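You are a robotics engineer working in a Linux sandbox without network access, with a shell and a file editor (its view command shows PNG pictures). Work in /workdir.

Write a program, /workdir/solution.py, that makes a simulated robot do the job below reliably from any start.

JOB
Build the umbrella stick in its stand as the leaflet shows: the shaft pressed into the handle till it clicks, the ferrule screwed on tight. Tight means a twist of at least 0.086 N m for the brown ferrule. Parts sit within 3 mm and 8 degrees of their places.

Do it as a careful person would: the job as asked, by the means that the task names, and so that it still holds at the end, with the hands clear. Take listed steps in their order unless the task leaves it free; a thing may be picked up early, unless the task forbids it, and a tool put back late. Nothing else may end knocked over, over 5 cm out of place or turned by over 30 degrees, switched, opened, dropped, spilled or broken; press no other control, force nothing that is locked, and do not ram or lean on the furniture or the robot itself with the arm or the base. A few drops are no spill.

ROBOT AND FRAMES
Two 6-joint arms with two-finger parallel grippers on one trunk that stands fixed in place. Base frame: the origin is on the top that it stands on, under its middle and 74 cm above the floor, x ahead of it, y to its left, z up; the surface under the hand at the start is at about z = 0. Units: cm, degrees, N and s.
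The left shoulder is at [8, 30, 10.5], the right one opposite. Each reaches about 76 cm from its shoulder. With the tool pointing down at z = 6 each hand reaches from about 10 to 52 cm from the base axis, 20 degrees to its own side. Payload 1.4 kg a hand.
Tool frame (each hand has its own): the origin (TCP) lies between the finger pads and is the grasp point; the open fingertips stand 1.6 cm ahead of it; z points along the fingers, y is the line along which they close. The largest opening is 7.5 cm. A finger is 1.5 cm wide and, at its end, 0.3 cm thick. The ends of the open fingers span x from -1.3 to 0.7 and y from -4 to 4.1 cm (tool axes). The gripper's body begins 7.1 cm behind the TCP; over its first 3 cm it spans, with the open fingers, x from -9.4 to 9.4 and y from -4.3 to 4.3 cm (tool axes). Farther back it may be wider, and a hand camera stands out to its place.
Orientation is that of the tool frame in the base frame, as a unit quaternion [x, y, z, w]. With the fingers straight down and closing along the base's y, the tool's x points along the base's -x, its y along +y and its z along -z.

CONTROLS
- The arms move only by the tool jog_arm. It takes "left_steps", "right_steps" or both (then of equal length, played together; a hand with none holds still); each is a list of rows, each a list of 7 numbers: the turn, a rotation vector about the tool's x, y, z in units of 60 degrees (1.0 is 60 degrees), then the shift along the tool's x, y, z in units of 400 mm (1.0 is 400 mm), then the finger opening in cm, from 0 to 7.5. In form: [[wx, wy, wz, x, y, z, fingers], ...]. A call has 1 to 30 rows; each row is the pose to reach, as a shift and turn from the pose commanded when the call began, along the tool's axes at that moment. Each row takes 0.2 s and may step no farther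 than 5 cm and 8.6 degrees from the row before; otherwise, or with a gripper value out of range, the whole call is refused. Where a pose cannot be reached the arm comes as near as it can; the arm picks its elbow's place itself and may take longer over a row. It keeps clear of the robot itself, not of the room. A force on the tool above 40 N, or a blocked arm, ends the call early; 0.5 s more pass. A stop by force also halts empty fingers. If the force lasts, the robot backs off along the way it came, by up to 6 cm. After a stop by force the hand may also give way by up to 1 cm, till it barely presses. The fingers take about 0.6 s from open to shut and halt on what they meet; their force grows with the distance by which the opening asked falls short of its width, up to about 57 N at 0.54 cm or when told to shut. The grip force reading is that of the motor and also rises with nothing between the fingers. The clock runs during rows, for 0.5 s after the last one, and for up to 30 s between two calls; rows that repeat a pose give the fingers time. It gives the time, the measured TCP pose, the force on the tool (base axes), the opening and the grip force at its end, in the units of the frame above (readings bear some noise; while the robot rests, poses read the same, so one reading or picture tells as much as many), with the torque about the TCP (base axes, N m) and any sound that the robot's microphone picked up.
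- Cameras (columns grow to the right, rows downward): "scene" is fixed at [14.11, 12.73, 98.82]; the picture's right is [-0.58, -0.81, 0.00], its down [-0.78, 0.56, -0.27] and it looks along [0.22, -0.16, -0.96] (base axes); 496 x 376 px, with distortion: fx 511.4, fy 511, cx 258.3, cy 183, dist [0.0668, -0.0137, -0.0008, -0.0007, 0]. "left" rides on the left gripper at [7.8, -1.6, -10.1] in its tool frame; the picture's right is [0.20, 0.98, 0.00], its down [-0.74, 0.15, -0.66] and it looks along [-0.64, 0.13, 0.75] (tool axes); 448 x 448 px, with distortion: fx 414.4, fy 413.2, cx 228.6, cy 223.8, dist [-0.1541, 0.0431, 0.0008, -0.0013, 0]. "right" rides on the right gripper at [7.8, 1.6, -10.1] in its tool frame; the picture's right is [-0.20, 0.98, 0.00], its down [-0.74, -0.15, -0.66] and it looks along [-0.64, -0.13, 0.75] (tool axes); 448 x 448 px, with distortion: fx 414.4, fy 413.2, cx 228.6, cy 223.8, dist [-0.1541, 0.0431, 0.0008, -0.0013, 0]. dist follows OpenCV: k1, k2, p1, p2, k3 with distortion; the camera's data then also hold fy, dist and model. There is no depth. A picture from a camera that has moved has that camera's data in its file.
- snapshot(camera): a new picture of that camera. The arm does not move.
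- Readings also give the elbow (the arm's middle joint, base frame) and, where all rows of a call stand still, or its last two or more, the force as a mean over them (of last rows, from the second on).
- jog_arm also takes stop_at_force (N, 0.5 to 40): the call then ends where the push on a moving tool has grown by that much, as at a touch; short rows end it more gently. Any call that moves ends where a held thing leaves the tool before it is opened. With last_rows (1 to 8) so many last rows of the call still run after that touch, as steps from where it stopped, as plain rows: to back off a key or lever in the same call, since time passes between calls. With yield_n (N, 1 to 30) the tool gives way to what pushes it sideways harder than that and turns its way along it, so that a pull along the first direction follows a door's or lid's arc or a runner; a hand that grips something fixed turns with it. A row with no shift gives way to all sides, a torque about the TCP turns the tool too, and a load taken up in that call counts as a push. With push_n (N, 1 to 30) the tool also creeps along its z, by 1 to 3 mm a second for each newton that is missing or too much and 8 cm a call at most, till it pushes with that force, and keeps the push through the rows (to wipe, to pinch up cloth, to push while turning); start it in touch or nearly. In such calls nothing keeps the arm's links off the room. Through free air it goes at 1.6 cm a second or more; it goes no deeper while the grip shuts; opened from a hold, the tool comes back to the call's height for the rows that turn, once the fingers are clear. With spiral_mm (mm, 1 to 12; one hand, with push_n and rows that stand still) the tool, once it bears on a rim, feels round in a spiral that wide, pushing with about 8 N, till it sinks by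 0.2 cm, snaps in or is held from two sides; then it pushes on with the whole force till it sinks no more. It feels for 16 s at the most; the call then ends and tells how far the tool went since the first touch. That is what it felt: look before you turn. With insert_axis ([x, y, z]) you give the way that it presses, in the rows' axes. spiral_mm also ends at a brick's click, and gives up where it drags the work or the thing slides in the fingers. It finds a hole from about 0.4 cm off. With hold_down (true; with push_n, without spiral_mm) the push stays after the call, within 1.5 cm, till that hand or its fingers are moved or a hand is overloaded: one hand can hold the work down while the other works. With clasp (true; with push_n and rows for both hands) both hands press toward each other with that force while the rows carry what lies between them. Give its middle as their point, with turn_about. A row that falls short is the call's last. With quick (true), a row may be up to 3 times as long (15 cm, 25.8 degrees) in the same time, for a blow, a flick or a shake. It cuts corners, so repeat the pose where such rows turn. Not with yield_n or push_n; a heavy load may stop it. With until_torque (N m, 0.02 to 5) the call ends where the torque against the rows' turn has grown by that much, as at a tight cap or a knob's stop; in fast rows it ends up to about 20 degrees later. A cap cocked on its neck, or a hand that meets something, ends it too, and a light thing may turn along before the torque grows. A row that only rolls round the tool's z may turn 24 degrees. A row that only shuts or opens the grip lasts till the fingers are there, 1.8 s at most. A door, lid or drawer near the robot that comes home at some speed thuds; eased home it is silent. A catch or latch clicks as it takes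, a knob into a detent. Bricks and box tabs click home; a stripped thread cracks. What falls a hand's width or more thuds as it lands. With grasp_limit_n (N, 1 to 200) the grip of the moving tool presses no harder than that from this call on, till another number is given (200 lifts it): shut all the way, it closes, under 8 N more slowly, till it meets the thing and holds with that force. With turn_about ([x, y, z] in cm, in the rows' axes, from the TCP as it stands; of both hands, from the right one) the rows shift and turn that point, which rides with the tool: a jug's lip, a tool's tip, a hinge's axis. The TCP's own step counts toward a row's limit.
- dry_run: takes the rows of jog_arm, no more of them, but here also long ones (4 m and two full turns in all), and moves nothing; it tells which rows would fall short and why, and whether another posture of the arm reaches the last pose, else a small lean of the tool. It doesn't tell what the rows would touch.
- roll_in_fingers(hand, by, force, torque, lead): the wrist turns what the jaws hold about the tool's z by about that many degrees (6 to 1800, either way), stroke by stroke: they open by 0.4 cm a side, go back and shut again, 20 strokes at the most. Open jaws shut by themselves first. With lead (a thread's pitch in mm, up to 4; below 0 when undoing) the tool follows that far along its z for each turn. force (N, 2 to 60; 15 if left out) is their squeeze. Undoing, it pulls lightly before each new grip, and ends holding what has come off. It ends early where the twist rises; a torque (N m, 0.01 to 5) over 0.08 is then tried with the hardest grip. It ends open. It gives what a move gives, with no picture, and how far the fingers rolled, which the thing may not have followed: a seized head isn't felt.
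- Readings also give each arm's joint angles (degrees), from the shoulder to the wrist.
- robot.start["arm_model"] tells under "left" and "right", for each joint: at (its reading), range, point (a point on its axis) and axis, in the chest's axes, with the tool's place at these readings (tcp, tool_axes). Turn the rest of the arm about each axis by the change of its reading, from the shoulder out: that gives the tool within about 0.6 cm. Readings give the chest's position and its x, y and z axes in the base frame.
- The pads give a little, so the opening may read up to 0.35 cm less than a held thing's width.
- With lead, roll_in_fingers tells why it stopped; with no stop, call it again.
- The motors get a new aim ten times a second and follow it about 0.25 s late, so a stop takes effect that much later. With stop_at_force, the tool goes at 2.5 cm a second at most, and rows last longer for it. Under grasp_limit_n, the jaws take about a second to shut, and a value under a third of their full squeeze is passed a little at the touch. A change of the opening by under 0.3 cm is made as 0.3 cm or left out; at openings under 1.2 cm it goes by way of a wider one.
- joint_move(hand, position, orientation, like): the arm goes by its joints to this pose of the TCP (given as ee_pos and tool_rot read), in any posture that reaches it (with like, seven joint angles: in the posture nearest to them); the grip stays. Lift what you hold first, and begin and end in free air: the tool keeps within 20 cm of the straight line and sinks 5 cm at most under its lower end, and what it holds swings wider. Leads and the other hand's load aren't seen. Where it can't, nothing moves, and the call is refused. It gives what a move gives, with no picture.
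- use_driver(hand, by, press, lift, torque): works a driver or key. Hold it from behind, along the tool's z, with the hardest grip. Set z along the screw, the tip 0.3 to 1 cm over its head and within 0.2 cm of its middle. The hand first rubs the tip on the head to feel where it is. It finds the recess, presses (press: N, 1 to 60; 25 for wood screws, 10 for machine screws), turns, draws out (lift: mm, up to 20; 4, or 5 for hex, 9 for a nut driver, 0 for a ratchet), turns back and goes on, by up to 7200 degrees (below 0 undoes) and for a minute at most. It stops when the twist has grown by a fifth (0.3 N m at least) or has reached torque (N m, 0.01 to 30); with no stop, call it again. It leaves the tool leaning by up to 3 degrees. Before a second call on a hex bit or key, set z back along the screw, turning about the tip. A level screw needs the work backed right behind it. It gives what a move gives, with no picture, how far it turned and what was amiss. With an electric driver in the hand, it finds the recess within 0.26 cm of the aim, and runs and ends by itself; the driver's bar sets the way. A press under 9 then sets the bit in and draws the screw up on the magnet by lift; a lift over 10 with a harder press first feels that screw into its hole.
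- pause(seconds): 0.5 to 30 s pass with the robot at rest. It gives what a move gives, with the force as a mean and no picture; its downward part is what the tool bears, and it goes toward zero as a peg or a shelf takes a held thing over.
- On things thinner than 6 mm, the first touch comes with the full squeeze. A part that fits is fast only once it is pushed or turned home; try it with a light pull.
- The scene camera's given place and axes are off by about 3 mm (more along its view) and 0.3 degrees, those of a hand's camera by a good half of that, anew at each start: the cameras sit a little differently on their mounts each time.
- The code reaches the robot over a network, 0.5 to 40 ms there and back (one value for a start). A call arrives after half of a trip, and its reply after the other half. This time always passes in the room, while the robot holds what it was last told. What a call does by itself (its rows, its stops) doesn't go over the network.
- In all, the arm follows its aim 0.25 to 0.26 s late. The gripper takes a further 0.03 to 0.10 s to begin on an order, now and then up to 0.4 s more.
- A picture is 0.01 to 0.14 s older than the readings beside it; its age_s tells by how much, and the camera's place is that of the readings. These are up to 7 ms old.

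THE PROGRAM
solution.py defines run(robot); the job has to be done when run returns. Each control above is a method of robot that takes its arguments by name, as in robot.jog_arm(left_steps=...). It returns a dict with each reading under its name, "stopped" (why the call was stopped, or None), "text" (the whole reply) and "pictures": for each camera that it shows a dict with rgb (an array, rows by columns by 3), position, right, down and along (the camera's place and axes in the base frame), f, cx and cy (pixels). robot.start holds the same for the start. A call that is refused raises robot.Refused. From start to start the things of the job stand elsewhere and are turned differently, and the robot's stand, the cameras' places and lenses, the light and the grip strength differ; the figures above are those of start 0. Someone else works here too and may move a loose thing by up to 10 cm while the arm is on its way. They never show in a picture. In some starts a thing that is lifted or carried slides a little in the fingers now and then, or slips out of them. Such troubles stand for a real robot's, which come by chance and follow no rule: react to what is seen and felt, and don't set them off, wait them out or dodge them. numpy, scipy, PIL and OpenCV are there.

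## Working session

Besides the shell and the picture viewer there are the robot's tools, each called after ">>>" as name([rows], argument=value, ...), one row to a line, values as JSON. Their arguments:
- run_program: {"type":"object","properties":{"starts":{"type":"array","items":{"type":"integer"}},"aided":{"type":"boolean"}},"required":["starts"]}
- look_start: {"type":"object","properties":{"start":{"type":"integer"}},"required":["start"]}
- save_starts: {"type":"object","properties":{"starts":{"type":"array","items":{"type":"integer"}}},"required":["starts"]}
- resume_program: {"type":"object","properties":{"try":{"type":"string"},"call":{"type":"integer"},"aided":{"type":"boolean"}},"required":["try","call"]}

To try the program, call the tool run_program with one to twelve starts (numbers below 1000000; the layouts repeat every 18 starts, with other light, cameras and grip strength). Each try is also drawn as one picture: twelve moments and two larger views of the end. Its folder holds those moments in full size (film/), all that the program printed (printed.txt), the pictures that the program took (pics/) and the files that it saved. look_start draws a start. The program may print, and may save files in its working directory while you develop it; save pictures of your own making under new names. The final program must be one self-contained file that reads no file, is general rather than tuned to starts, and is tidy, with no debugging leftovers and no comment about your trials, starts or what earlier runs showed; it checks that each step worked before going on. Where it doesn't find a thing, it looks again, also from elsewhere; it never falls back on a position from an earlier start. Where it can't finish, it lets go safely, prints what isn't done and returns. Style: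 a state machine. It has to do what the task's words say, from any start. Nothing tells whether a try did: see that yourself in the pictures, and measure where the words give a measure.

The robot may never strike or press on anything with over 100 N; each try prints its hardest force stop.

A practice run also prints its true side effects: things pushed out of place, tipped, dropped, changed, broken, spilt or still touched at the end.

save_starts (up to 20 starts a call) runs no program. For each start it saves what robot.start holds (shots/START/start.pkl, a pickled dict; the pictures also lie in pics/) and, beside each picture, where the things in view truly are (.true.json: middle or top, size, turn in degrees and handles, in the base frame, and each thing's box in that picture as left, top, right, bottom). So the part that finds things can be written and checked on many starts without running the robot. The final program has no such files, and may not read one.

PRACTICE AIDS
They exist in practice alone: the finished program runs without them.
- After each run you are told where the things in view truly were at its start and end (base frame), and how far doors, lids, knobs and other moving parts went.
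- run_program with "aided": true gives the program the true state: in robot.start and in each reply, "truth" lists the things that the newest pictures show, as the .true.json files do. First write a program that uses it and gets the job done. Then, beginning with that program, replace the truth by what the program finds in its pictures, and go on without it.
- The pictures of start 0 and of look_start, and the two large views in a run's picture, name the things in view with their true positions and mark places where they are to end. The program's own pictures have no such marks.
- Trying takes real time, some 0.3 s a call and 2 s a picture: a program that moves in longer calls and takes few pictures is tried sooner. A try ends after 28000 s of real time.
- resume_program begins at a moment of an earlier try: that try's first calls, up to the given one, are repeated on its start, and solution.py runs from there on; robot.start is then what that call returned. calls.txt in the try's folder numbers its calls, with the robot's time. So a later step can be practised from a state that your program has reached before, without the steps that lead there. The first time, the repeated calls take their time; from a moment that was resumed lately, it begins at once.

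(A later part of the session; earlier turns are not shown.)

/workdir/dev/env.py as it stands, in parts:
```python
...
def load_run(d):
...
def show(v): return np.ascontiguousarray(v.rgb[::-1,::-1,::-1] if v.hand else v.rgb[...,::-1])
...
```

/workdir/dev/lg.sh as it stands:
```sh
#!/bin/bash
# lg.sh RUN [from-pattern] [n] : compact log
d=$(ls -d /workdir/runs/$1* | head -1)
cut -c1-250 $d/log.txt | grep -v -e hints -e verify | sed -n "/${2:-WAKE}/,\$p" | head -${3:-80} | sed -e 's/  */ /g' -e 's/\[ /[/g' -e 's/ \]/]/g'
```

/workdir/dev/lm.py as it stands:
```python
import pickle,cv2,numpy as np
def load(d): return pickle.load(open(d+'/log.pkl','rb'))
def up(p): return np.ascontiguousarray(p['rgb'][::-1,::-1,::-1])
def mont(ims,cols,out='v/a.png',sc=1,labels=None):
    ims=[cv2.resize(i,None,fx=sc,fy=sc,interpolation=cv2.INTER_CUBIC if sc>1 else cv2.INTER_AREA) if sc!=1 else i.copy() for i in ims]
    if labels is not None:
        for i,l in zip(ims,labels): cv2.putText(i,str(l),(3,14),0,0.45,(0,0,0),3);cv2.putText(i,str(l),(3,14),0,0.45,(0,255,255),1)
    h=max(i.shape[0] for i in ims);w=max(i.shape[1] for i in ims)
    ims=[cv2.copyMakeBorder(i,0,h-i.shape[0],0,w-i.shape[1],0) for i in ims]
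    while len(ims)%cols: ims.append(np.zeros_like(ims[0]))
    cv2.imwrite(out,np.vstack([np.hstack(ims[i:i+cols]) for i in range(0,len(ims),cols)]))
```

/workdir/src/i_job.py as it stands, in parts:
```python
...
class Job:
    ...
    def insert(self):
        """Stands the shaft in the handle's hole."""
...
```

>>> run_program(starts=[66,120,221,228,70,83,101,140,95,79,85], aided=true)

```text
start 66: the program ran to its end; ended at 1280 s after 774 calls; force stops 0; side effects: none; picture: runs/022_start66/film.png
truly, at the start (base frame, cm): square blue handle middle [42.0, 9.2, 2.8], turned -2.0 degrees; yellow tip cup middle [44.1, 3.2, 0.9], turned -12.0 degrees; buffer spring middle [19.2, 17.6, 1.3], turned 178.0 degrees; slim runner middle [24.9, -4.2, 2.2], turned 119.0 degrees; white stop sleeve middle [50.2, -10.0, 1.1], turned 152.0 degrees; top notch middle [25.4, 18.6, 0.7], turned 66.0 degrees; green felt washer middle [45.9, -9.1, 2.1], turned -91.0 degrees; red rosette middle [33.4, 22.6, 2.1], turned -85.0 degrees; silver top cap middle [32.9, -15.0, 2.3], turned -91.0 degrees; short shaft middle [46.4, 23.8, 9.7], turned -85.0 degrees; brown ferrule middle [50.0, -0.9, 1.9], turned -106.0 degrees; red upper shell middle [40.8, -31.0, 1.8], turned -90.0 degrees; teal upper shell middle [40.8, -25.5, 1.8], turned -90.0 degrees; yellow upper shell middle [40.8, -36.5, 1.8], turned -90.0 degrees; peg board middle [40.2, 20.3, 2.0], turned -85.0 degrees; shell board middle [35.0, -31.0, 0.5], turned -90.0 degrees
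truly, at the end (base frame, cm): square blue handle middle [35.0, 4.5, 3.6], turned 4.0 degrees; yellow tip cup middle [35.0, 4.5, 7.3], turned 6.0 degrees; buffer spring middle [35.0, 4.5, 8.0], turned 156.0 degrees; slim runner middle [35.0, 4.5, 11.5], turned 144.0 degrees; white stop sleeve middle [35.0, 4.5, 14.8], turned -161.0 degrees; red rosette middle [35.0, 4.5, 19.0], turned -108.0 degrees; silver top cap middle [35.0, 4.5, 19.6], turned -94.0 degrees; short shaft middle [35.0, 4.5, 12.6], turned -108.0 degrees; brown ferrule middle [35.0, 4.5, 21.9], turned -126.0 degrees; red lower shell middle [29.6, -36.5, 1.7], turned -90.0 degrees; teal lower shell middle [29.6, -31.0, 1.7], turned -90.0 degrees; yellow upper shell middle [40.8, -36.5, 1.8], turned -90.0 degrees; shell board middle [35.0, -31.0, 0.5], turned -90.0 degrees; yellow lower shell middle [29.6, -25.5, 1.7], turned -90.0 degrees; red upper shell middle [40.8, -31.0, 1.8], turned -90.0 degrees; teal upper shell middle [40.8, -25.5, 1.8], turned -90.0 degrees
Ferrule: twist 0.18 N m.
The umbrella stick is built.

start 120: the program ran to its end; ended at 1358 s after 856 calls; force stops 0; side effects: none; picture: runs/022_start120/film.png
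truly, at the start (base frame, cm): square blue handle middle [42.0, 9.2, 2.8], turned -2.0 degrees; yellow tip cup middle [44.1, 3.2, 0.9], turned -12.0 degrees; buffer spring middle [19.2, 17.6, 1.3], turned 178.0 degrees; slim runner middle [24.9, -4.2, 2.2], turned 119.0 degrees; top notch middle [25.4, 18.6, 0.7], turned 66.0 degrees; green felt washer middle [45.9, -9.1, 2.1], turned -91.0 degrees; red rosette middle [33.4, 22.6, 2.1], turned -85.0 degrees; silver top cap middle [32.9, -15.0, 2.3], turned -91.0 degrees; short shaft middle [46.4, 23.8, 9.7], turned -85.0 degrees; brown ferrule middle [50.0, -0.9, 1.9], turned -106.0 degrees; red upper shell middle [40.8, -31.0, 1.8], turned -90.0 degrees; teal upper shell middle [40.8, -25.5, 1.8], turned -90.0 degrees; yellow upper shell middle [40.8, -36.5, 1.8], turned -90.0 degrees; peg board middle [40.2, 20.3, 2.0], turned -85.0 degrees; shell board middle [35.0, -31.0, 0.5], turned -90.0 degrees; teal lower shell middle [29.6, -31.0, 1.7], turned -90.0 degrees
truly, at the end (base frame, cm): white stop sleeve middle [35.0, 4.5, 14.8], turned -160.0 degrees; top notch middle [35.0, 4.5, 18.0], turned 53.0 degrees; red rosette middle [35.0, 4.5, 19.0], turned -107.0 degrees; silver top cap middle [35.0, 4.5, 19.6], turned -88.0 degrees; short shaft middle [35.0, 4.5, 12.6], turned -106.0 degrees; brown ferrule middle [35.0, 4.5, 21.9], turned -114.0 degrees; red lower shell middle [29.6, -36.5, 1.7], turned -90.0 degrees; teal lower shell middle [29.6, -31.0, 1.7], turned -90.0 degrees; yellow upper shell middle [40.8, -36.5, 1.8], turned -90.0 degrees; shell board middle [35.0, -31.0, 0.5], turned -90.0 degrees; yellow lower shell middle [29.6, -25.5, 1.7], turned -90.0 degrees; red upper shell middle [40.8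, -31.0, 1.8], turned -90.0 degrees; teal upper shell middle [40.8, -25.5, 1.8], turned -90.0 degrees; peg board middle [40.3, 20.4, 2.0], turned -84.0 degrees; button board middle [35.0, -74.0, 1.0], turned -90.0 degrees; peg board middle [39.4, -12.1, 1.1], turned -91.0 degrees
Ferrule: twist 0.15 N m.
The umbrella stick is built.

start 221: the program ran to its end; ended at 1329 s after 792 calls; force stops 0; side effects: none; picture: runs/022_start221/film.png
truly, at the start (base frame, cm): square blue handle middle [42.8, 33.5, 2.8], turned -49.0 degrees; yellow tip cup middle [10.0, -4.1, 0.9], turned -59.0 degrees; buffer spring middle [24.2, 32.9, 1.3], turned 67.0 degrees; slim runner middle [27.2, 0.6, 2.2], turned 7.0 degrees; white stop sleeve middle [20.1, -2.8, 1.1], turned 55.0 degrees; top notch middle [22.9, 6.3, 0.7], turned 108.0 degrees; red rosette middle [24.0, 22.2, 2.1], turned -95.0 degrees; short shaft middle [37.0, 21.2, 9.7], turned -95.0 degrees; brown ferrule middle [43.4, -19.6, 1.9], turned -27.0 degrees; red upper shell middle [40.8, -31.0, 1.8], turned -90.0 degrees; teal upper shell middle [40.8, -25.5, 1.8], turned -90.0 degrees; yellow upper shell middle [40.8, -36.5, 1.8], turned -90.0 degrees; shell board middle [35.0, -31.0, 0.5], turned -90.0 degrees; teal lower shell middle [29.6, -31.0, 1.7], turned -90.0 degrees; yellow lower shell middle [29.6, -25.5, 1.7], turned -90.0 degrees; red lower shell middle [29.6, -36.5, 1.7], turned -90.0 degrees
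truly, at the end (base frame, cm): white stop sleeve middle [35.0, 4.5, 14.8], turned 83.0 degrees; red rosette middle [35.0, 4.5, 19.0], turned -121.0 degrees; silver top cap middle [35.0, 4.5, 19.6], turned -81.0 degrees; brown ferrule middle [35.0, 4.5, 21.9], turned 1.0 degrees; red lower shell middle [29.6, -36.5, 1.7], turned -90.0 degrees; teal lower shell middle [29.6, -31.0, 1.7], turned -90.0 degrees; yellow upper shell middle [40.8, -36.5, 1.8], turned -90.0 degrees; shell board middle [35.0, -31.0, 0.5], turned -90.0 degrees; yellow lower shell middle [29.6, -25.5, 1.7], turned -90.0 degrees; peg board middle [30.1, 18.7, 2.0], turned -94.0 degrees; button board middle [35.0, -74.0, 1.0], turned -90.0 degrees; peg board middle [34.8, -10.6, 1.1], turned -90.0 degrees; handle leaflet middle [63.9, -52.4, 13.3], turned -91.0 degrees
Ferrule: twist 0.13 N m.
The umbrella stick is built.

start 228: the program ran to its end; ended at 1982 s after 1079 calls; force stops 0; side effects: none; picture: runs/022_start228/film.png
truly, at the start (base frame, cm): square blue handle middle [42.0, 9.2, 2.8], turned -2.0 degrees; yellow tip cup middle [44.1, 3.2, 0.9], turned -12.0 degrees; buffer spring middle [19.2, 17.6, 1.3], turned 178.0 degrees; slim runner middle [24.9, -4.2, 2.2], turned 119.0 degrees; top notch middle [25.4, 18.6, 0.7], turned 66.0 degrees; green felt washer middle [45.9, -9.1, 2.1], turned -91.0 degrees; red rosette middle [33.4, 22.6, 2.1], turned -85.0 degrees; silver top cap middle [32.9, -15.0, 2.3], turned -91.0 degrees; short shaft middle [46.4, 23.8, 9.7], turned -85.0 degrees; brown ferrule middle [50.0, -0.9, 1.9], turned -106.0 degrees; red upper shell middle [40.8, -31.0, 1.8], turned -90.0 degrees; teal upper shell middle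 [40.8, -25.5, 1.8], turned -90.0 degrees; yellow upper shell middle [40.8, -36.5, 1.8], turned -90.0 degrees; peg board middle [40.2, 20.3, 2.0], turned -85.0 degrees; shell board middle [35.0, -31.0, 0.5], turned -90.0 degrees; teal lower shell middle [29.6, -31.0, 1.7], turned -90.0 degrees
truly, at the end (base frame, cm): slim runner middle [35.0, 4.5, 11.5], turned 142.0 degrees; white stop sleeve middle [35.0, 4.5, 14.8], turned -179.0 degrees; top notch middle [35.0, 4.5, 18.0], turned 51.0 degrees; red rosette middle [35.0, 4.5, 19.0], turned -96.0 degrees; silver top cap middle [35.0, 4.5, 19.6], turned -84.0 degrees; short shaft middle [35.0, 4.5, 12.6], turned -110.0 degrees; brown ferrule middle [35.0, 4.5, 21.9], turned -121.0 degrees; red lower shell middle [29.6, -36.5, 1.7], turned -90.0 degrees; teal lower shell middle [29.6, -31.0, 1.7], turned -90.0 degrees; yellow upper shell middle [40.8, -36.5, 1.8], turned -90.0 degrees; shell board middle [35.0, -31.0, 0.5], turned -90.0 degrees; yellow lower shell middle [29.6, -25.5, 1.7], turned -90.0 degrees; red upper shell middle [40.8, -31.0, 1.8], turned -90.0 degrees; teal upper shell middle [40.8, -25.5, 1.8], turned -90.0 degrees; peg board middle [40.2, 20.2, 2.0], turned -85.0 degrees; button board middle [35.0, -74.0, 1.0], turned -90.0 degrees
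Survey: there is no free way for the arm.
Survey: there is no free way for the arm.
Ferrule: twist 0.15 N m.
The umbrella stick is built.

start 70: the program ran to its end; ended at 1167 s after 726 calls; force stops 0; side effects: none; picture: runs/022_start70/film.png
truly, at the start (base frame, cm): square blue handle middle [29.4, 29.9, 2.8], turned 49.0 degrees; yellow tip cup middle [11.0, -13.9, 0.9], turned -68.0 degrees; buffer spring middle [41.7, -3.7, 1.3], turned 90.0 degrees; slim runner middle [28.7, -3.8, 3.0], turned 31.0 degrees; white stop sleeve middle [16.6, -22.3, 1.1], turned 37.0 degrees; top notch middle [20.6, 25.6, 0.7], turned 163.0 degrees; green felt washer middle [35.9, -10.9, 2.1], turned -88.0 degrees; red rosette middle [17.5, 13.9, 2.1], turned -81.0 degrees; silver top cap middle [23.1, -17.3, 2.3], turned -88.0 degrees; short shaft middle [30.3, 15.9, 9.7], turned -81.0 degrees; brown ferrule middle [32.7, -24.0, 1.9], turned 178.0 degrees; teal upper shell middle [35.8, -30.5, 1.8], turned -90.0 degrees; red upper shell middle [35.8, -36.0, 1.8], turned -90.0 degrees; yellow upper shell middle [35.8, -41.5, 1.8], turned -90.0 degrees; shell board middle [30.0, -36.0, 0.5], turned -90.0 degrees; yellow lower shell middle [24.6, -30.5, 1.7], turned -90.0 degrees
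truly, at the end (base frame, cm): square blue handle middle [30.0, -0.5, 3.6], turned 5.0 degrees; yellow tip cup middle [30.0, -0.5, 7.3], turned -19.0 degrees; buffer spring middle [30.0, -0.5, 8.0], turned 81.0 degrees; slim runner middle [29.9, -0.5, 11.5], turned 17.0 degrees; white stop sleeve middle [30.0, -0.5, 14.8], turned 63.0 degrees; top notch middle [30.0, -0.5, 18.0], turned 133.0 degrees; green felt washer middle [30.0, -0.5, 18.8], turned -75.0 degrees; red rosette middle [30.0, -0.5, 19.0], turned -114.0 degrees; silver top cap middle [30.0, -0.5, 19.6], turned -49.0 degrees; short shaft middle [30.0, -0.5, 12.6], turned -86.0 degrees; brown ferrule middle [30.0, -0.5, 21.9], turned 162.0 degrees; red lower shell middle [24.6, -41.5, 1.7], turned -90.0 degrees; teal lower shell middle [24.6, -36.0, 1.7], turned -90.0 degrees; yellow upper shell middle [35.8, -41.5, 1.8], turned -90.0 degrees; shell board middle [30.0, -36.0, 0.5], turned -90.0 degrees; yellow lower shell middle [24.6, -30.5, 1.7], turned -90.0 degrees
Ferrule: twist 0.14 N m.
The umbrella stick is built.

start 83: the program ran to its end; ended at 1566 s after 759 calls; force stops 0; side effects: none; picture: runs/022_start83/film.png
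truly, at the start (base frame, cm): square blue handle middle [15.2, 24.4, 2.8], turned 146.0 degrees; yellow tip cup middle [17.9, 6.7, 0.9], turned 61.0 degrees; buffer spring middle [27.9, 14.7, 2.2], turned 17.0 degrees; slim runner middle [29.6, -3.7, 3.0], turned 5.0 degrees; white stop sleeve middle [43.3, -9.5, 1.1], turned -71.0 degrees; top notch middle [32.2, 7.2, 0.7], turned -130.0 degrees; green felt washer middle [34.5, -15.9, 2.1], turned -100.0 degrees; red rosette middle [23.7, 20.5, 2.1], turned -87.0 degrees; silver top cap middle [20.6, -19.7, 2.3], turned -100.0 degrees; short shaft middle [36.7, 21.1, 9.7], turned -87.0 degrees; brown ferrule middle [40.4, -4.5, 1.9], turned 33.0 degrees; teal upper shell middle [35.8, -30.5, 1.8], turned -90.0 degrees; red upper shell middle [35.8, -36.0, 1.8], turned -90.0 degrees; yellow upper shell middle [35.8, -41.5, 1.8], turned -90.0 degrees; shell board middle [30.0, -36.0, 0.5], turned -90.0 degrees; peg board middle [30.3, 17.8, 2.0], turned -87.0 degrees
truly, at the end (base frame, cm): square blue handle middle [15.2, 24.4, 2.8], turned 146.0 degrees; yellow tip cup middle [17.9, 6.7, 0.9], turned 61.0 degrees; buffer spring middle [27.9, 14.7, 2.2], turned 17.0 degrees; slim runner middle [29.6, -3.7, 3.0], turned 5.0 degrees; white stop sleeve middle [43.3, -9.5, 1.1], turned -71.0 degrees; top notch middle [32.2, 7.2, 0.7], turned -130.0 degrees; green felt washer middle [34.5, -15.9, 2.1], turned -100.0 degrees; red rosette middle [23.7, 20.5, 2.1], turned -87.0 degrees; silver top cap middle [20.6, -19.7, 2.3], turned -100.0 degrees; short shaft middle [36.7, 21.1, 9.7], turned -87.0 degrees; brown ferrule middle [40.4, -4.5, 1.9], turned 33.0 degrees; red lower shell middle [24.6, -41.5, 1.7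], turned -90.0 degrees; teal lower shell middle [24.6, -36.0, 1.7], turned -90.0 degrees; yellow upper shell middle [35.8, -41.5, 1.8], turned -90.0 degrees; shell board middle [30.0, -36.0, 0.5], turned -90.0 degrees; yellow lower shell middle [24.6, -30.5, 1.7], turned -90.0 degrees
Survey: there is no free way for the arm.
Survey: there is no free way for the arm.
Survey: there is no free way for the arm.
Survey: the hands' cameras do not agree with the picture from above.
Survey: there is no free way for the arm.
Survey: there is no free way for the arm.
Handle: a move ended early: out of reach.
Handle: a move ended early: out of reach.
Handle: no hand can get at it.
Handle: no hand can get at it.
Handle: no hand can get at it.
Handle: no hand can get at it.
Handle: no hand can get at it.
Not done: the handle is not on the stick; the shaft is not on the stick; the cup is not on the stick; the spring is not on the stick; the runner is not on the stick; the sleeve is not on the stick; the notch is not on the stick; the washer is not on the stick; the rosette is not on the stick; the cap is not on the stick; the ferrule is not on the stick.

start 101: the program ran to its end; ended at 275 s after 138 calls; force stops 0; side effects: none; picture: runs/022_start101/film.png
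truly, at the start (base frame, cm): square blue handle middle [15.2, 24.4, 2.8], turned 146.0 degrees; yellow tip cup middle [17.9, 6.7, 0.9], turned 61.0 degrees; buffer spring middle [27.9, 14.7, 2.2], turned 17.0 degrees; slim runner middle [29.6, -3.7, 3.0], turned 5.0 degrees; white stop sleeve middle [43.3, -9.5, 1.1], turned -71.0 degrees; top notch middle [32.2, 7.2, 0.7], turned -130.0 degrees; green felt washer middle [34.5, -15.9, 2.1], turned -100.0 degrees; red rosette middle [23.7, 20.5, 2.1], turned -87.0 degrees; silver top cap middle [20.6, -19.7, 2.3], turned -100.0 degrees; short shaft middle [36.7, 21.1, 9.7], turned -87.0 degrees; brown ferrule middle [40.4, -4.5, 1.9], turned 33.0 degrees; teal upper shell middle [35.8, -30.5, 1.8], turned -90.0 degrees; red upper shell middle [35.8, -36.0, 1.8], turned -90.0 degrees; yellow upper shell middle [35.8, -41.5, 1.8], turned -90.0 degrees; shell board middle [30.0, -36.0, 0.5], turned -90.0 degrees; peg board middle [30.3, 17.8, 2.0], turned -87.0 degrees
truly, at the end (base frame, cm): square blue handle middle [15.2, 24.4, 2.8], turned 146.0 degrees; yellow tip cup middle [17.9, 6.7, 0.9], turned 61.0 degrees; buffer spring middle [27.9, 14.7, 2.2], turned 17.0 degrees; slim runner middle [29.6, -3.7, 3.0], turned 5.0 degrees; white stop sleeve middle [43.3, -9.5, 1.1], turned -71.0 degrees; top notch middle [32.2, 7.2, 0.7], turned -130.0 degrees; green felt washer middle [34.5, -15.9, 2.1], turned -100.0 degrees; red rosette middle [23.7, 20.5, 2.1], turned -87.0 degrees; silver top cap middle [20.6, -19.7, 2.3], turned -100.0 degrees; short shaft middle [36.7, 21.1, 9.7], turned -87.0 degrees; brown ferrule middle [40.4, -4.5, 1.9], turned 33.0 degrees; red lower shell middle [24.6, -41.5, 1.7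], turned -90.0 degrees; teal lower shell middle [24.6, -36.0, 1.7], turned -90.0 degrees; yellow upper shell middle [35.8, -41.5, 1.8], turned -90.0 degrees; shell board middle [30.0, -36.0, 0.5], turned -90.0 degrees; yellow lower shell middle [24.6, -30.5, 1.7], turned -90.0 degrees
Handle: a move ended early: out of reach.
Handle: there is no free way for the arm.
Handle: there is no free way for the arm.
Handle: there is no free way for the arm.
Handle: there is no free way for the arm.
Handle: there is no free way for the arm.
Handle: there is no free way for the arm.
Not done: the handle is not on the stick; the shaft is not on the stick; the cup is not on the stick; the spring is not on the stick; the runner is not on the stick; the sleeve is not on the stick; the notch is not on the stick; the washer is not on the stick; the rosette is not on the stick; the cap is not on the stick; the ferrule is not on the stick.

start 140: the program ran to its end; ended at 1198 s after 708 calls; force stops 0; side effects: none; picture: runs/022_start140/film.png
truly, at the start (base frame, cm): square blue handle middle [43.9, 2.5, 2.8], turned -35.0 degrees; yellow tip cup middle [13.8, -15.1, 0.9], turned -89.0 degrees; buffer spring middle [46.0, 8.6, 1.3], turned -69.0 degrees; slim runner middle [18.1, 2.6, 2.2], turned -33.0 degrees; white stop sleeve middle [41.8, -3.0, 1.1], turned 133.0 degrees; top notch middle [30.3, 9.7, 1.0], turned -3.0 degrees; green felt washer middle [43.4, -10.9, 2.1], turned -95.0 degrees; red rosette middle [26.1, 25.5, 2.1], turned -74.0 degrees; silver top cap middle [29.9, -15.8, 2.3], turned -95.0 degrees; short shaft middle [38.6, 29.0, 9.7], turned -74.0 degrees; brown ferrule middle [15.0, -7.4, 1.9], turned -61.0 degrees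; red upper shell middle [40.8, -31.0, 1.8], turned -90.0 degrees; teal upper shell middle [40.8, -25.5, 1.8], turned -90.0 degrees; yellow upper shell middle [40.8, -36.5, 1.8], turned -90.0 degrees; shell board middle [35.0, -31.0, 0.5], turned -90.0 degrees; peg board middle [33.1, 24.4, 2.0], turned -74.0 degrees
truly, at the end (base frame, cm): square blue handle middle [35.0, 4.5, 3.6], turned 5.0 degrees; yellow tip cup middle [35.0, 4.5, 7.3], turned -44.0 degrees; buffer spring middle [35.0, 4.6, 8.0], turned -78.0 degrees; slim runner middle [35.0, 4.6, 11.5], turned -50.0 degrees; white stop sleeve middle [35.0, 4.5, 14.8], turned 141.0 degrees; top notch middle [35.0, 4.5, 18.0], turned -89.0 degrees; green felt washer middle [35.0, 4.5, 18.8], turned -103.0 degrees; red rosette middle [35.0, 4.5, 19.0], turned -119.0 degrees; silver top cap middle [35.0, 4.5, 19.6], turned -99.0 degrees; short shaft middle [35.0, 4.5, 12.6], turned -116.0 degrees; brown ferrule middle [35.0, 4.5, 21.9], turned -64.0 degrees; teal lower shell middle [29.6, -31.0, 1.7], turned -90.0 degrees; yellow upper shell middle [40.8, -36.5, 1.8], turned -90.0 degrees; shell board middle [35.0, -31.0, 0.5], turned -90.0 degrees; yellow lower shell middle [29.6, -25.5, 1.7], turned -90.0 degrees; red upper shell middle [40.8, -31.0, 1.8], turned -90.0 degrees
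Ferrule: twist 0.18 N m.
The umbrella stick is built.

start 95: the program ran to its end; ended at 957 s after 444 calls; force stops 0; side effects: none; picture: runs/022_start95/film.png
truly, at the start (base frame, cm): square blue handle middle [42.8, 33.5, 2.8], turned -49.0 degrees; yellow tip cup middle [10.0, -4.1, 0.9], turned -59.0 degrees; buffer spring middle [24.2, 32.9, 1.3], turned 67.0 degrees; slim runner middle [27.2, 0.6, 2.2], turned 7.0 degrees; white stop sleeve middle [20.1, -2.8, 1.1], turned 55.0 degrees; top notch middle [22.9, 6.3, 0.7], turned 108.0 degrees; green felt washer middle [41.5, -7.5, 2.1], turned -90.0 degrees; red rosette middle [24.0, 22.2, 2.1], turned -95.0 degrees; silver top cap middle [28.5, -13.5, 2.3], turned -90.0 degrees; short shaft middle [37.0, 21.2, 9.7], turned -95.0 degrees; brown ferrule middle [43.4, -19.6, 1.9], turned -27.0 degrees; red upper shell middle [40.8, -31.0, 1.8], turned -90.0 degrees; teal upper shell middle [40.8, -25.5, 1.8], turned -90.0 degrees; yellow upper shell middle [40.8, -36.5, 1.8], turned -90.0 degrees; shell board middle [35.0, -31.0, 0.5], turned -90.0 degrees; teal lower shell middle [29.6, -31.0, 1.7], turned -90.0 degrees
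truly, at the end (base frame, cm): square blue handle middle [35.0, 4.5, 3.6], turned -89.0 degrees; yellow tip cup middle [2.7, -8.2, 0.9], turned -59.0 degrees; buffer spring middle [24.2, 32.9, 1.3], turned 67.0 degrees; slim runner middle [27.2, 0.6, 2.2], turned 7.0 degrees; white stop sleeve middle [20.1, -2.8, 1.1], turned 55.0 degrees; top notch middle [22.9, 6.3, 0.7], turned 108.0 degrees; green felt washer middle [41.5, -7.5, 2.1], turned -90.0 degrees; red rosette middle [24.0, 22.2, 2.1], turned -95.0 degrees; silver top cap middle [28.5, -13.5, 2.3], turned -90.0 degrees; short shaft middle [35.0, 4.5, 12.6], turned -90.0 degrees; brown ferrule middle [43.4, -19.6, 1.9], turned -27.0 degrees; red lower shell middle [29.6, -36.5, 1.7], turned -90.0 degrees; teal lower shell middle [29.6, -31.0, 1.7], turned -90.0 degrees; yellow upper shell middle [40.8, -36.5, 1.8], turned -90.0 degrees; shell board middle [35.0, -31.0, 0.5], turned -90.0 degrees; yellow lower shell middle [29.6, -25.5, 1.7], turned -90.0 degrees
Cup: it is no longer where it was.
Cup: it is not to be seen.
Cup: it is not to be seen.
Cup: it is not to be seen.
Cup: it is not to be seen.
Cup: it is not to be seen.
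Cup: no hand can get at it.
Not done: the cup is not on the stick; the spring is not on the stick; the runner is not on the stick; the sleeve is not on the stick; the notch is not on the stick; the washer is not on the stick; the rosette is not on the stick; the cap is not on the stick; the ferrule is not on the stick.

start 79: the program ran to its end; ended at 1374 s after 823 calls; force stops 0; side effects: none; picture: runs/022_start79/film.png
truly, at the start (base frame, cm): square blue handle middle [34.9, 15.6, 2.4], turned 165.0 degrees; yellow tip cup middle [22.7, -8.1, 1.8], turned -160.0 degrees; slim runner middle [49.2, -19.3, 2.2], turned -174.0 degrees; white stop sleeve middle [45.0, 3.2, 1.1], turned 115.0 degrees; top notch middle [29.9, 7.5, 0.8], turned 171.0 degrees; green felt washer middle [32.5, -7.0, 2.1], turned -78.0 degrees; red rosette middle [28.4, 26.7, 2.1], turned -106.0 degrees; silver top cap middle [21.0, -15.6, 2.3], turned -78.0 degrees; short shaft middle [40.9, 23.2, 9.7], turned -106.0 degrees; brown ferrule middle [40.9, -6.5, 1.9], turned 28.0 degrees; red upper shell middle [40.8, -31.0, 1.8], turned -90.0 degrees; teal upper shell middle [40.8, -25.5, 1.8], turned -90.0 degrees; yellow upper shell middle [40.8, -36.5, 1.8], turned -90.0 degrees; shell board middle [35.0, -31.0, 0.5], turned -90.0 degrees; teal lower shell middle [29.6, -31.0, 1.7], turned -90.0 degrees; yellow lower shell middle [29.6, -25.5, 1.7], turned -90.0 degrees
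truly, at the end (base frame, cm): square blue handle middle [35.0, 4.5, 3.6], turned 4.0 degrees; yellow tip cup middle [35.0, 4.5, 7.3], turned -164.0 degrees; slim runner middle [35.0, 4.4, 11.5], turned 157.0 degrees; white stop sleeve middle [35.0, 4.5, 14.8], turned 133.0 degrees; top notch middle [35.0, 4.5, 18.0], turned 134.0 degrees; green felt washer middle [35.0, 4.5, 18.8], turned -88.0 degrees; red rosette middle [35.0, 4.5, 19.0], turned -137.0 degrees; silver top cap middle [35.0, 4.5, 19.6], turned -74.0 degrees; short shaft middle [35.0, 4.5, 12.6], turned -91.0 degrees; brown ferrule middle [35.0, 4.5, 21.9], turned -22.0 degrees; red lower shell middle [29.6, -36.5, 1.7], turned -90.0 degrees; teal lower shell middle [29.6, -31.0, 1.7], turned -90.0 degrees; yellow upper shell middle [40.8, -36.5, 1.8], turned -90.0 degrees; shell board middle [35.0, -31.0, 0.5], turned -90.0 degrees; yellow lower shell middle [29.6, -25.5, 1.7], turned -90.0 degrees; red upper shell middle [40.8, -31.0, 1.8], turned -90.0 degrees
Handle: a move ended early: stopped in row 5 (left hand): the held thing left the tool; the commanded pose is now the measured one.
Handle: it slipped out of the fingers.
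Runner: it is no longer where it was.
Ferrule: twist 0.21 N m.
The umbrella stick is built.

start 85: the program ran to its end; ended at 1308 s after 762 calls; force stops 0; side effects: none; picture: runs/022_start85/film.png
truly, at the start (base frame, cm): square blue handle middle [29.4, 27.5, 2.8], turned 146.0 degrees; yellow tip cup middle [32.2, 4.1, 1.7], turned -14.0 degrees; buffer spring middle [39.8, -0.5, 1.3], turned 72.0 degrees; slim runner middle [23.6, -5.7, 1.0], turned 107.0 degrees; white stop sleeve middle [43.1, -25.0, 1.1], turned -176.0 degrees; top notch middle [38.1, 24.1, 0.7], turned -65.0 degrees; green felt washer middle [38.3, -12.6, 2.1], turned -87.0 degrees; red rosette middle [23.5, 17.5, 2.1], turned -90.0 degrees; silver top cap middle [25.6, -19.2, 2.3], turned -87.0 degrees; short shaft middle [36.5, 17.5, 9.7], turned -90.0 degrees; brown ferrule middle [36.8, -4.4, 1.9], turned -179.0 degrees; teal upper shell middle [35.8, -30.5, 1.8], turned -90.0 degrees; red upper shell middle [35.8, -36.0, 1.8], turned -90.0 degrees; yellow upper shell middle [35.8, -41.5, 1.8], turned -90.0 degrees; shell board middle [30.0, -36.0, 0.5], turned -90.0 degrees; yellow lower shell middle [24.6, -30.5, 1.7], turned -90.0 degrees
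truly, at the end (base frame, cm): yellow tip cup middle [30.0, -0.5, 7.3], turned 35.0 degrees; slim runner middle [30.0, -0.5, 11.5], turned -122.0 degrees; white stop sleeve middle [30.0, -0.5, 14.8], turned -135.0 degrees; red rosette middle [30.0, -0.5, 19.0], turned -127.0 degrees; silver top cap middle [30.0, -0.5, 19.6], turned -88.0 degrees; short shaft middle [30.0, -0.5, 12.6], turned -92.0 degrees; brown ferrule middle [30.0, -0.5, 21.9], turned 151.0 degrees; red lower shell middle [24.6, -41.5, 1.7], turned -90.0 degrees; teal lower shell middle [24.6, -36.0, 1.7], turned -90.0 degrees; yellow upper shell middle [35.8, -41.5, 1.8], turned -90.0 degrees; shell board middle [30.0, -36.0, 0.5], turned -90.0 degrees; yellow lower shell middle [24.6, -30.5, 1.7], turned -90.0 degrees; red upper shell middle [35.8, -36.0, 1.8], turned -90.0 degrees; teal upper shell middle [35.8, -30.5, 1.8], turned -90.0 degrees; peg board middle [32.0, -15.9, 1.1], turned -87.0 degrees; peg board middle [29.8, 14.6, 2.0], turned -90.0 degrees
Ferrule: twist 0.17 N m.
The umbrella stick is built.
```

```bash
cd /workdir
dev/lg.sh 022_start101 WAKE 70 | cut -c1-260
```

```text
[0 0s] == WAKE None
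[8 16s] fixture stand 0.96 [29.5 -0.5 0.] 0 2
[8 16s] fixture board 1 0.92 [27.22 -17.53 0.] 171 2
[8 16s] fixture board 2 0.87 [29.82 17.76 0.] 3 2
[8 16s] == SURVEY None
[53 98s] calibrated 22 7633 [array([0.94, 0.18, -0.42, -3.11, 0.59, -0.38]), array([-0.56, 0.33, -0.55, -0.82, 1.07, 2.46])] [0.1 -0.78 0.] [array([30.8 , -0.83]), array([28.08, -18.11]), array([31.46, 17.51])]
[53 98s] holder [0.3 0.12 0.11 0.1]
[53 98s] holder [37.86 20.72 0.9] 2 0.33 [0. 0. -0.07] [-0.07 0. 0.]
[73 162s] == NEXT None
[73 162s] == PICK handle
[73 162s] grasp right True lean 38 world 38 az 55 open 4.0 [16.16 24.8 -0.24]
[77 176s] REPLY None ['right hand out of reach, approached as far as the arm can: row 5 (row 5: the arm would meet the other arm; short by 0.6 cm and 1.0 degrees)']
[78 177s] TROUBLE a move ended early: out of reach 
[78 177s] == RECOVER handle
[81 183s] == FIND handle
[84 191s] fixture board 1 0.92 [27.92 -18.22 0.] 168 1
[84 191s] fixture board 2 0.87 [31.25 17.5 0.] 0 1
[85 196s] REPLY None ["left hand out of reach, approached as far as the arm can: row 14 (row 14: the arm would meet the robot's body; short by 0.9 cm and 3.0 degrees)"]
[86 197s] TRAVEL a move ended early: out of reach [[27.05 -42.3 130.26 83.57 88.9 0.23]]
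[87 198s] REPLY None ["left hand out of reach, approached as far as the arm can: row 2 (row 2: the arm would meet the robot's body; short by 0.6 cm and 2.0 degrees)"]
[88 198s] TRAVEL a move ended early: out of reach [[27.05 -42.3 130.26 83.57 88.9 0.23]]
[89 199s] REPLY None ["left hand out of reach, approached as far as the arm can: row 2 (row 2: the arm would meet the robot's body; short by 0.8 cm and 3.0 degrees)"]
[90 200s] TRAVEL a move ended early: out of reach [[27.05 -42.3 130.26 83.57 88.9 0.23]]
[90 200s] TROUBLE there is no free way for the arm 
[90 200s] == RECOVER handle
[92 205s] == FIND handle
[93 205s] fixture board 1 0.92 [27.92 -18.22 0.] 168 1
[93 205s] fixture board 2 0.87 [31.5 17.5 0.] 0 1
[94 210s] REPLY None ["left hand out of reach, approached as far as the arm can: row 14 (row 14: the arm would meet the robot's body; short by 0.7 cm and 2.0 degrees)"]
[95 211s] TRAVEL a move ended early: out of reach [[27.05 -42.3 130.26 83.57 88.9 0.23]]
[96 212s] REPLY None ["left hand out of reach, approached as far as the arm can: row 2 (row 2: the arm would meet the robot's body; short by 0.4 cm and 1.0 degrees)"]
[97 212s] TRAVEL a move ended early: out of reach [[27.05 -42.3 130.26 83.57 88.9 0.23]]
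[98 213s] REPLY None ["left hand out of reach, approached as far as the arm can: row 1 (row 1: the arm would meet the robot's body; short by 0.3 cm and 1.0 degrees)"]
[99 214s] TRAVEL a move ended early: out of reach [[27.05 -42.3 130.26 83.57 88.9 0.23]]
[99 214s] TROUBLE there is no free way for the arm 
[99 214s] == RECOVER handle
[101 218s] == FIND handle
[103 220s] fixture board 1 0.92 [27.92 -18.22 0.] 168 1
[103 220s] fixture board 2 0.87 [31.5 17.75 0.] 0 1
[104 225s] REPLY None ["left hand out of reach, approached as far as the arm can: row 14 (row 14: the arm would meet the robot's body; short by 0.5 cm and 2.0 degrees)"]
[105 226s] TRAVEL a move ended early: out of reach [[27.05 -42.3 130.26 83.57 88.9 0.23]]
[106 226s] REPLY None ["left hand out of reach, approached as far as the arm can: row 2 (row 2: the arm would meet the robot's body; short by 0.5 cm and 1.0 degrees)"]
[107 227s] TRAVEL a move ended early: out of reach [[27.05 -42.3 130.26 83.57 88.9 0.23]]
[108 228s] REPLY None ["left hand out of reach, approached as far as the arm can: row 2 (row 2: the arm would meet the robot's body; short by 0.7 cm and 2.0 degrees)"]
[109 229s] TRAVEL a move ended early: out of reach [[27.05 -42.3 130.26 83.57 88.9 0.23]]
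[109 229s] TROUBLE there is no free way for the arm 
[109 229s] == RECOVER handle
[111 234s] == FIND handle
[113 235s] fixture board 1 0.92 [28.16 -18.27 0.] 168 1
[113 235s] fixture board 2 0.87 [31.5 17.5 0.] 0 1
[114 240s] REPLY None ["left hand out of reach, approached as far as the arm can: row 14 (row 14: the arm would meet the robot's body; short by 0.6 cm and 2.0 degrees)"]
[115 241s] TRAVEL a move ended early: out of reach [[27.05 -42.3 130.26 83.57 88.9 0.23]]
[116 242s] REPLY None ["left hand out of reach, approached as far as the arm can: row 2 (row 2: the arm would meet the robot's body; short by 0.6 cm and 2.0 degrees)"]
[117 242s] TRAVEL a move ended early: out of reach [[27.05 -42.3 130.26 83.57 88.9 0.23]]
[118 243s] REPLY None ["left hand out of reach, approached as far as the arm can: row 2 (row 2: the arm would meet the robot's body; short by 0.5 cm and 2.0 degrees)"]
[119 244s] TRAVEL a move ended early: out of reach [[27.05 -42.3 130.26 83.57 88.9 0.23]]
[119 244s] TROUBLE there is no free way for the arm 
[119 244s] == RECOVER handle
[121 249s] == FIND handle
[122 249s] fixture board 1 0.92 [28.16 -18.27 0.] 168 1
[122 249s] fixture board 2 0.87 [31.5 17.75 0.] 0 1
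[123 254s] REPLY None ["left hand out of reach, approached as far as the arm can: row 14 (row 14: the arm would meet the robot's body; short by 0.6 cm and 2.0 degrees)"]
[124 254s] TRAVEL a move ended early: out of reach [[27.05 -42.3 130.26 83.57 88.9 0.23]]
[125 256s] REPLY None ["left hand out of reach, approached as far as the arm can: row 2 (row 2: the arm would meet the robot's body; short by 0.5 cm and 1.0 degrees)"]
[126 256s] TRAVEL a move ended early: out of reach [[27.05 -42.3 130.26 83.57 88.9 0.23]]
[127 257s] REPLY None ["left hand out of reach, approached as far as the arm can: row 2 (row 2: the arm would meet the robot's body; short by 0.5 cm and 1.0 degrees)"]
[128 258s] TRAVEL a move ended early: out of reach [[27.05 -42.3 130.26 83.57 88.9 0.23]]
[128 258s] TROUBLE there is no free way for the arm 
[128 258s] == RECOVER handle
[130 263s] == FIND handle
```

```bash
cd /workdir && grep -n -e TROUBLE -e "== " -e fixture -e calibrated -e TRAVEL runs/022_start83/log.txt | cut -c1-220 | head -70; grep -n -B3 TROUBLE runs/022_start228/log.txt | cut -c1-250 | head -20
```

```text
1:[0 0s] == WAKE None
2:[8 16s] fixture stand 0.96 [29.5  -0.25  0.  ] 0 2
3:[8 16s] fixture board 1 0.93 [ 27.51 -17.32   0.  ] 171 2
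4:[8 16s] fixture board 2 0.88 [30.04 18.28  0.  ] 3 2
5:[8 16s] == SURVEY None
6:[53 99s] calibrated 22 8157 [array([ 0.77,  0.15, -0.42, -3.03,  0.53, -0.45]), array([-0.52,  0.89, -1.18, -0.58,  1.23,  2.44])] [ 0.05 -0.92  0.  ] [array([30.83, -0.72]), array([ 28.17, -18.02]), array([31.43, 17.5
11:[64 135s] TRAVEL a move ended early: out of reach [[ 29.85 -31.67 130.36  84.95  88.95  16.68]]
13:[66 137s] TRAVEL a move ended early: out of reach [[ 29.85 -31.67 130.36  84.95  88.95  16.68]]
15:[68 138s] TRAVEL a move ended early: out of reach [[ 29.85 -31.67 130.36  84.95  88.95  16.68]]
16:[68 138s] TROUBLE there is no free way for the arm 
17:[68 138s] == RECOVER None
18:[69 142s] == WAKE None
19:[73 145s] fixture stand 0.96 [29.5  -0.25  0.  ] 0 2
20:[102 199s] fixture stand 0.33 [-2.43 22.94  0.  ] 42 14
21:[102 199s] fixture board 1 0.93 [ 27.51 -17.32   0.  ] 171 2
22:[102 199s] fixture board 1 0.47 [35.65 21.73  0.  ] 87 14
23:[102 199s] fixture board 2 0.88 [30.04 18.28  0.  ] 3 2
24:[102 199s] fixture board 2 0.47 [35.65 21.73  0.  ] 87 14
25:[102 199s] == SURVEY None
26:[148 302s] calibrated 22 7354 [array([ 1.19,  0.14, -0.25, -3.21,  0.54, -0.44]), array([-0.82,  0.27, -0.55, -0.62,  0.98,  2.53])] [ 0.21 -0.86  0.  ] [array([30.74, -0.97]), array([ 27.83, -18.18]), array([31.45, 1
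31:[159 338s] TRAVEL a move ended early: out of reach [[ 29.18 -31.89 130.57  84.86  88.84  16.69]]
33:[161 340s] TRAVEL a move ended early: out of reach [[ 29.18 -31.89 130.57  84.86  88.84  16.69]]
35:[162 340s] TRAVEL a move ended early: out of reach [[ 29.18 -31.89 130.57  84.86  88.84  16.69]]
36:[162 340s] TROUBLE there is no free way for the arm 
37:[162 340s] == RECOVER None
38:[163 344s] == WAKE None
39:[167 347s] fixture stand 0.96 [29.75 -0.25  0.  ] 0 2
40:[196 401s] fixture stand 0.33 [-2.08 22.92  0.  ] 42 14
41:[196 401s] fixture board 1 0.93 [ 27.51 -17.32   0.  ] 171 2
42:[196 401s] fixture board 1 0.47 [34.64 21.27  0.  ] 93 14
43:[196 401s] fixture board 2 0.88 [30.04 18.28  0.  ] 3 2
44:[196 401s] fixture board 2 0.47 [34.64 21.27  0.  ] 93 14
45:[196 401s] == SURVEY None
46:[242 503s] calibrated 22 7284 [array([ 0.99,  0.26, -0.67, -2.9 ,  0.62, -0.29]), array([-0.66,  0.44, -0.67, -0.64,  1.09,  2.49])] [ 0.05 -0.87  0.  ] [array([30.73, -0.88]), array([ 27.99, -18.12]), array([31.34, 1
51:[253 538s] TRAVEL a move ended early: out of reach [[ 28.23 -41.44 130.1   82.91  88.74  -0.46]]
53:[255 540s] TRAVEL a move ended early: out of reach [[ 28.23 -41.44 130.1   82.91  88.74  -0.46]]
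55:[257 541s] TRAVEL a move ended early: out of reach [[ 28.23 -41.44 130.1   82.91  88.74  -0.46]]
56:[257 541s] TROUBLE there is no free way for the arm 
57:[257 541s] == RECOVER None
58:[259 546s] == WAKE None
59:[263 549s] fixture stand 0.96 [29.5  -0.25  0.  ] 0 2
60:[292 603s] fixture stand 0.33 [-2.26 22.76  0.  ] 42 14
61:[292 603s] fixture board 1 0.93 [ 27.51 -17.32   0.  ] 171 2
62:[292 603s] fixture board 1 0.47 [35.65 21.73  0.  ] 87 14
63:[292 603s] fixture board 2 0.88 [30.04 18.28  0.  ] 3 2
64:[292 603s] fixture board 2 0.47 [35.65 21.73  0.  ] 87 14
65:[292 603s] == SURVEY None
66:[338 702s] calibrated 22 7518 [array([ 1.3 ,  0.4 , -0.1 , -3.1 ,  0.03, -0.19]), array([-1.35,  0.85, -0.49, -0.85,  0.55,  2.89])] [-0.04 -0.97  0.  ] [array([29.51, -0.88]), array([ 27.38, -18.32]), array([30.59, 1
67:[338 702s] TROUBLE the hands' cameras do not agree with the picture from above 
68:[338 702s] == RECOVER None
69:[340 719s] == WAKE None
70:[344 722s] fixture stand 0.96 [29.5  -0.25  0.  ] 0 2
71:[373 776s] fixture stand 0.33 [-2.26 22.76  0.  ] 42 14
72:[373 776s] fixture board 1 0.93 [ 27.51 -17.32   0.  ] 171 2
73:[373 776s] fixture board 1 0.47 [35.   21.25  0.  ] 90 14
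74:[373 776s] fixture board 2 0.88 [30.04 18.28  0.  ] 3 2
75:[373 776s] fixture board 2 0.47 [35.   21.25  0.  ] 90 14
76:[373 776s] == SURVEY None
77:[419 875s] calibrated 22 6996 [array([-0.47, -0.08,  0.57, -3.43, -0.38,  0.16]), array([ 0.49,  1.03, -0.39, -0.95,  0.78,  2.57])] [ 0.86 -1.63  0.  ] [array([29.73, -0.62]), array([ 27.24, -17.69]), array([30.13, 1
82:[430 912s] TRAVEL a move ended early: out of reach [[ 32.65 -32.07 132.73  82.78  88.79   0.6 ]]
84:[432 913s] TRAVEL a move ended early: out of reach [[ 32.65 -32.07 132.73  82.78  88.79   0.6 ]]
86:[434 914s] TRAVEL a move ended early: out of reach [[ 32.65 -32.07 132.73  82.78  88.79   0.6 ]]
87:[434 914s] TROUBLE there is no free way for the arm 
88:[434 914s] == RECOVER None
89:[435 918s] == WAKE None
90:[439 921s] fixture stand 0.96 [29.75 -0.25  0.  ] 0 2
91:[468 976s] fixture stand 0.33 [-3.3  23.16  0.  ] 42 14
92:[468 976s] fixture board 1 0.93 [ 27.51 -17.32   0.  ] 171 2
93:[468 976s] fixture board 1 0.47 [35.  21.5  0. ] 90 14
94:[468 976s] fixture board 2 0.88 [30.04 18.28  0.  ] 3 2
48-[97 267s] TRAVEL a move ended early: out of reach [[ 73.93 -30.37 128.8   82.93  88.91  -1.05]]
49-[98 268s] REPLY None ["left hand out of reach, approached as far as the arm can: row 2 (row 2: the arm would meet the robot's body; short by 0.3 cm and 1.0 degrees)"]
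50-[99 268s] TRAVEL a move ended early: out of reach [[ 73.93 -30.37 128.8   82.93  88.91  -1.05]]
51:[99 268s] TROUBLE there is no free way for the arm 
--
105-[221 586s] REPLY None ["left hand out of reach, approached as far as the arm can: row 3 (row 3: the arm would meet the robot's body; short by 0.6 cm and 2.0 degrees)"]
106-[222 586s] TRAVEL a move ended early: out of reach [[ 71.64 -31.18 127.23  81.84  88.32  -6.24]
107- [ 74.03 -30.5  128.64  83.29  88.92  -1.1 ]]
108:[222 586s] TROUBLE there is no free way for the arm 
```

```bash
cd /workdir && dev/lg.sh 022_start95 "PICK cup" 40 | cut -c1-200; grep -e hints -e verify runs/022_start95/log.txt | tail -30 | cut -c1-200 | head -12; grep fixture runs/022_start221/log.txt | head; python - <<'EOF'
import sys;sys.path.insert(0,'dev')
from env import *
s,V,X=load_run('022_start95');S=[v for v in V if not v.hand]
s2,V2,X2=load_run('022_start101');S2=[v for v in V2 if not v.hand]
s3,V3,X3=load_run('022_start221');S3=[v for v in V3 if not v.hand]
s4,V4,X4=load_run('022_start228');S4=[v for v in V4 if not v.hand]
print(len(S),len(S3),len(S4),s['arm_model']['left']['range'])
ims=[cv2.resize(show(v),None,fx=1.6,fy=1.6,interpolation=cv2.INTER_CUBIC) for v in (S[-1],S2[-1],S3[0],S4[0])]
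cv2.imwrite('v/a.png',np.vstack([np.hstack(ims[:2]),np.hstack(ims[2:])]))
EOF
```

```text
[183 352s] == PICK cup
[183 352s] grasp right True lean 38 world 38 az 130 open 5.5 [8.95 -4.01 0.01]
[187 364s] glance 17 0.0 [-0.36 -0.06 0.27] [0. 0. 0.19] <2.7 -8.2 0.9 t0 y-59>
[187 364s] TROUBLE it is no longer where it was 
[187 364s] == RECOVER cup
[189 369s] == FIND cup
[192 376s] fixture board 1 0.92 [33.75 -11. 0.] 0 1
[192 376s] fixture board 2 0.9 [29.45 18.66 0.] 174 1
[238 484s] TROUBLE it is not to be seen 
[238 484s] == RECOVER cup
[239 486s] == FIND cup
[241 491s] fixture board 1 0.92 [33.75 -11. 0.] 0 1
[241 491s] fixture board 2 0.9 [29.45 18.66 0.] 174 1
[286 592s] TROUBLE it is not to be seen 
[286 592s] == RECOVER cup
[287 594s] == FIND cup
[289 598s] fixture board 1 0.92 [33.75 -11. 0.] 0 1
[289 598s] fixture board 2 0.89 [29.45 18.66 0.] 174 1
[334 706s] TROUBLE it is not to be seen 
[334 706s] == RECOVER cup
[335 708s] == FIND cup
[337 712s] fixture board 1 0.92 [33.75 -11. 0.] 0 1
[337 712s] fixture board 2 0.89 [29.45 18.66 0.] 174 1
[384 817s] TROUBLE it is not to be seen 
[384 817s] == RECOVER cup
[385 819s] == FIND cup
[387 824s] fixture board 1 0.92 [34. -10.75 0.] 0 1
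[387 824s] fixture board 2 0.89 [29.45 18.66 0.] 174 1
[432 930s] TROUBLE it is not to be seen 
[432 930s] == RECOVER cup
[433 932s] == FIND cup
[435 936s] fixture board 1 0.92 [33.75 -11. 0.] 0 1
[435 936s] fixture board 2 0.89 [29.45 18.66 0.] 174 1
[443 952s] == PICK cup
[443 952s] TROUBLE no hand can get at it 
[443 952s] == FINISH cup
[401 854s] hints cup []
[404 862s] hints cup []
[406 864s] hints cup []
[408 869s] hints cup []
[412 884s] hints cup []
[416 895s] hints cup []
[418 897s] hints cup []
[420 901s] hints cup [(0.37, array([ 42., -39.]))]
[420 901s]   verify cup [ 41.83 -39.28   0.9 ] 3 0.04 [ 41.24 -38.06   1.36] [-0.04 -0.75  0.66]
[422 905s] hints cup [(0.4, array([ 42., -40.])), (0.36, array([ 38., -39.])), (0.32, array([ 29., -28.]))]
[422 905s]   verify cup [ 41.96 -39.58   0.9 ] 3 0.04 [ 41.11 -38.04   1.22] [ 0.22 -0.76  0.61]
[422 905s]   verify cup [ 37.69 -39.16   0.9 ] 2 0.23 [ 36.98 -37.48   1.62] [0.13 0.74 0.66]
[11 28s] fixture stand 0.91 [35.5   4.75  0.  ] 0 3
[40 82s] fixture stand 0.65 [34.    4.25  0.  ] 0 14
[40 82s] fixture board 1 0.94 [ 35.75 -10.5    0.  ] 0 3
[40 82s] fixture board 1 0.61 [ 33.75 -10.75   0.  ] 0 14
[40 82s] fixture board 2 0.76 [30.99 18.97  0.  ] 177 3
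[40 82s] fixture board 2 0.47 [33.54 21.75  0.  ] 84 14
8 3 11 [[-148.0, 173.0], [-88.0, 118.0], [0.0, 0.0], [2.0, 175.0], [-88.0, 88.0], [2.0, 178.0], [-118.0, 118.0]]
```

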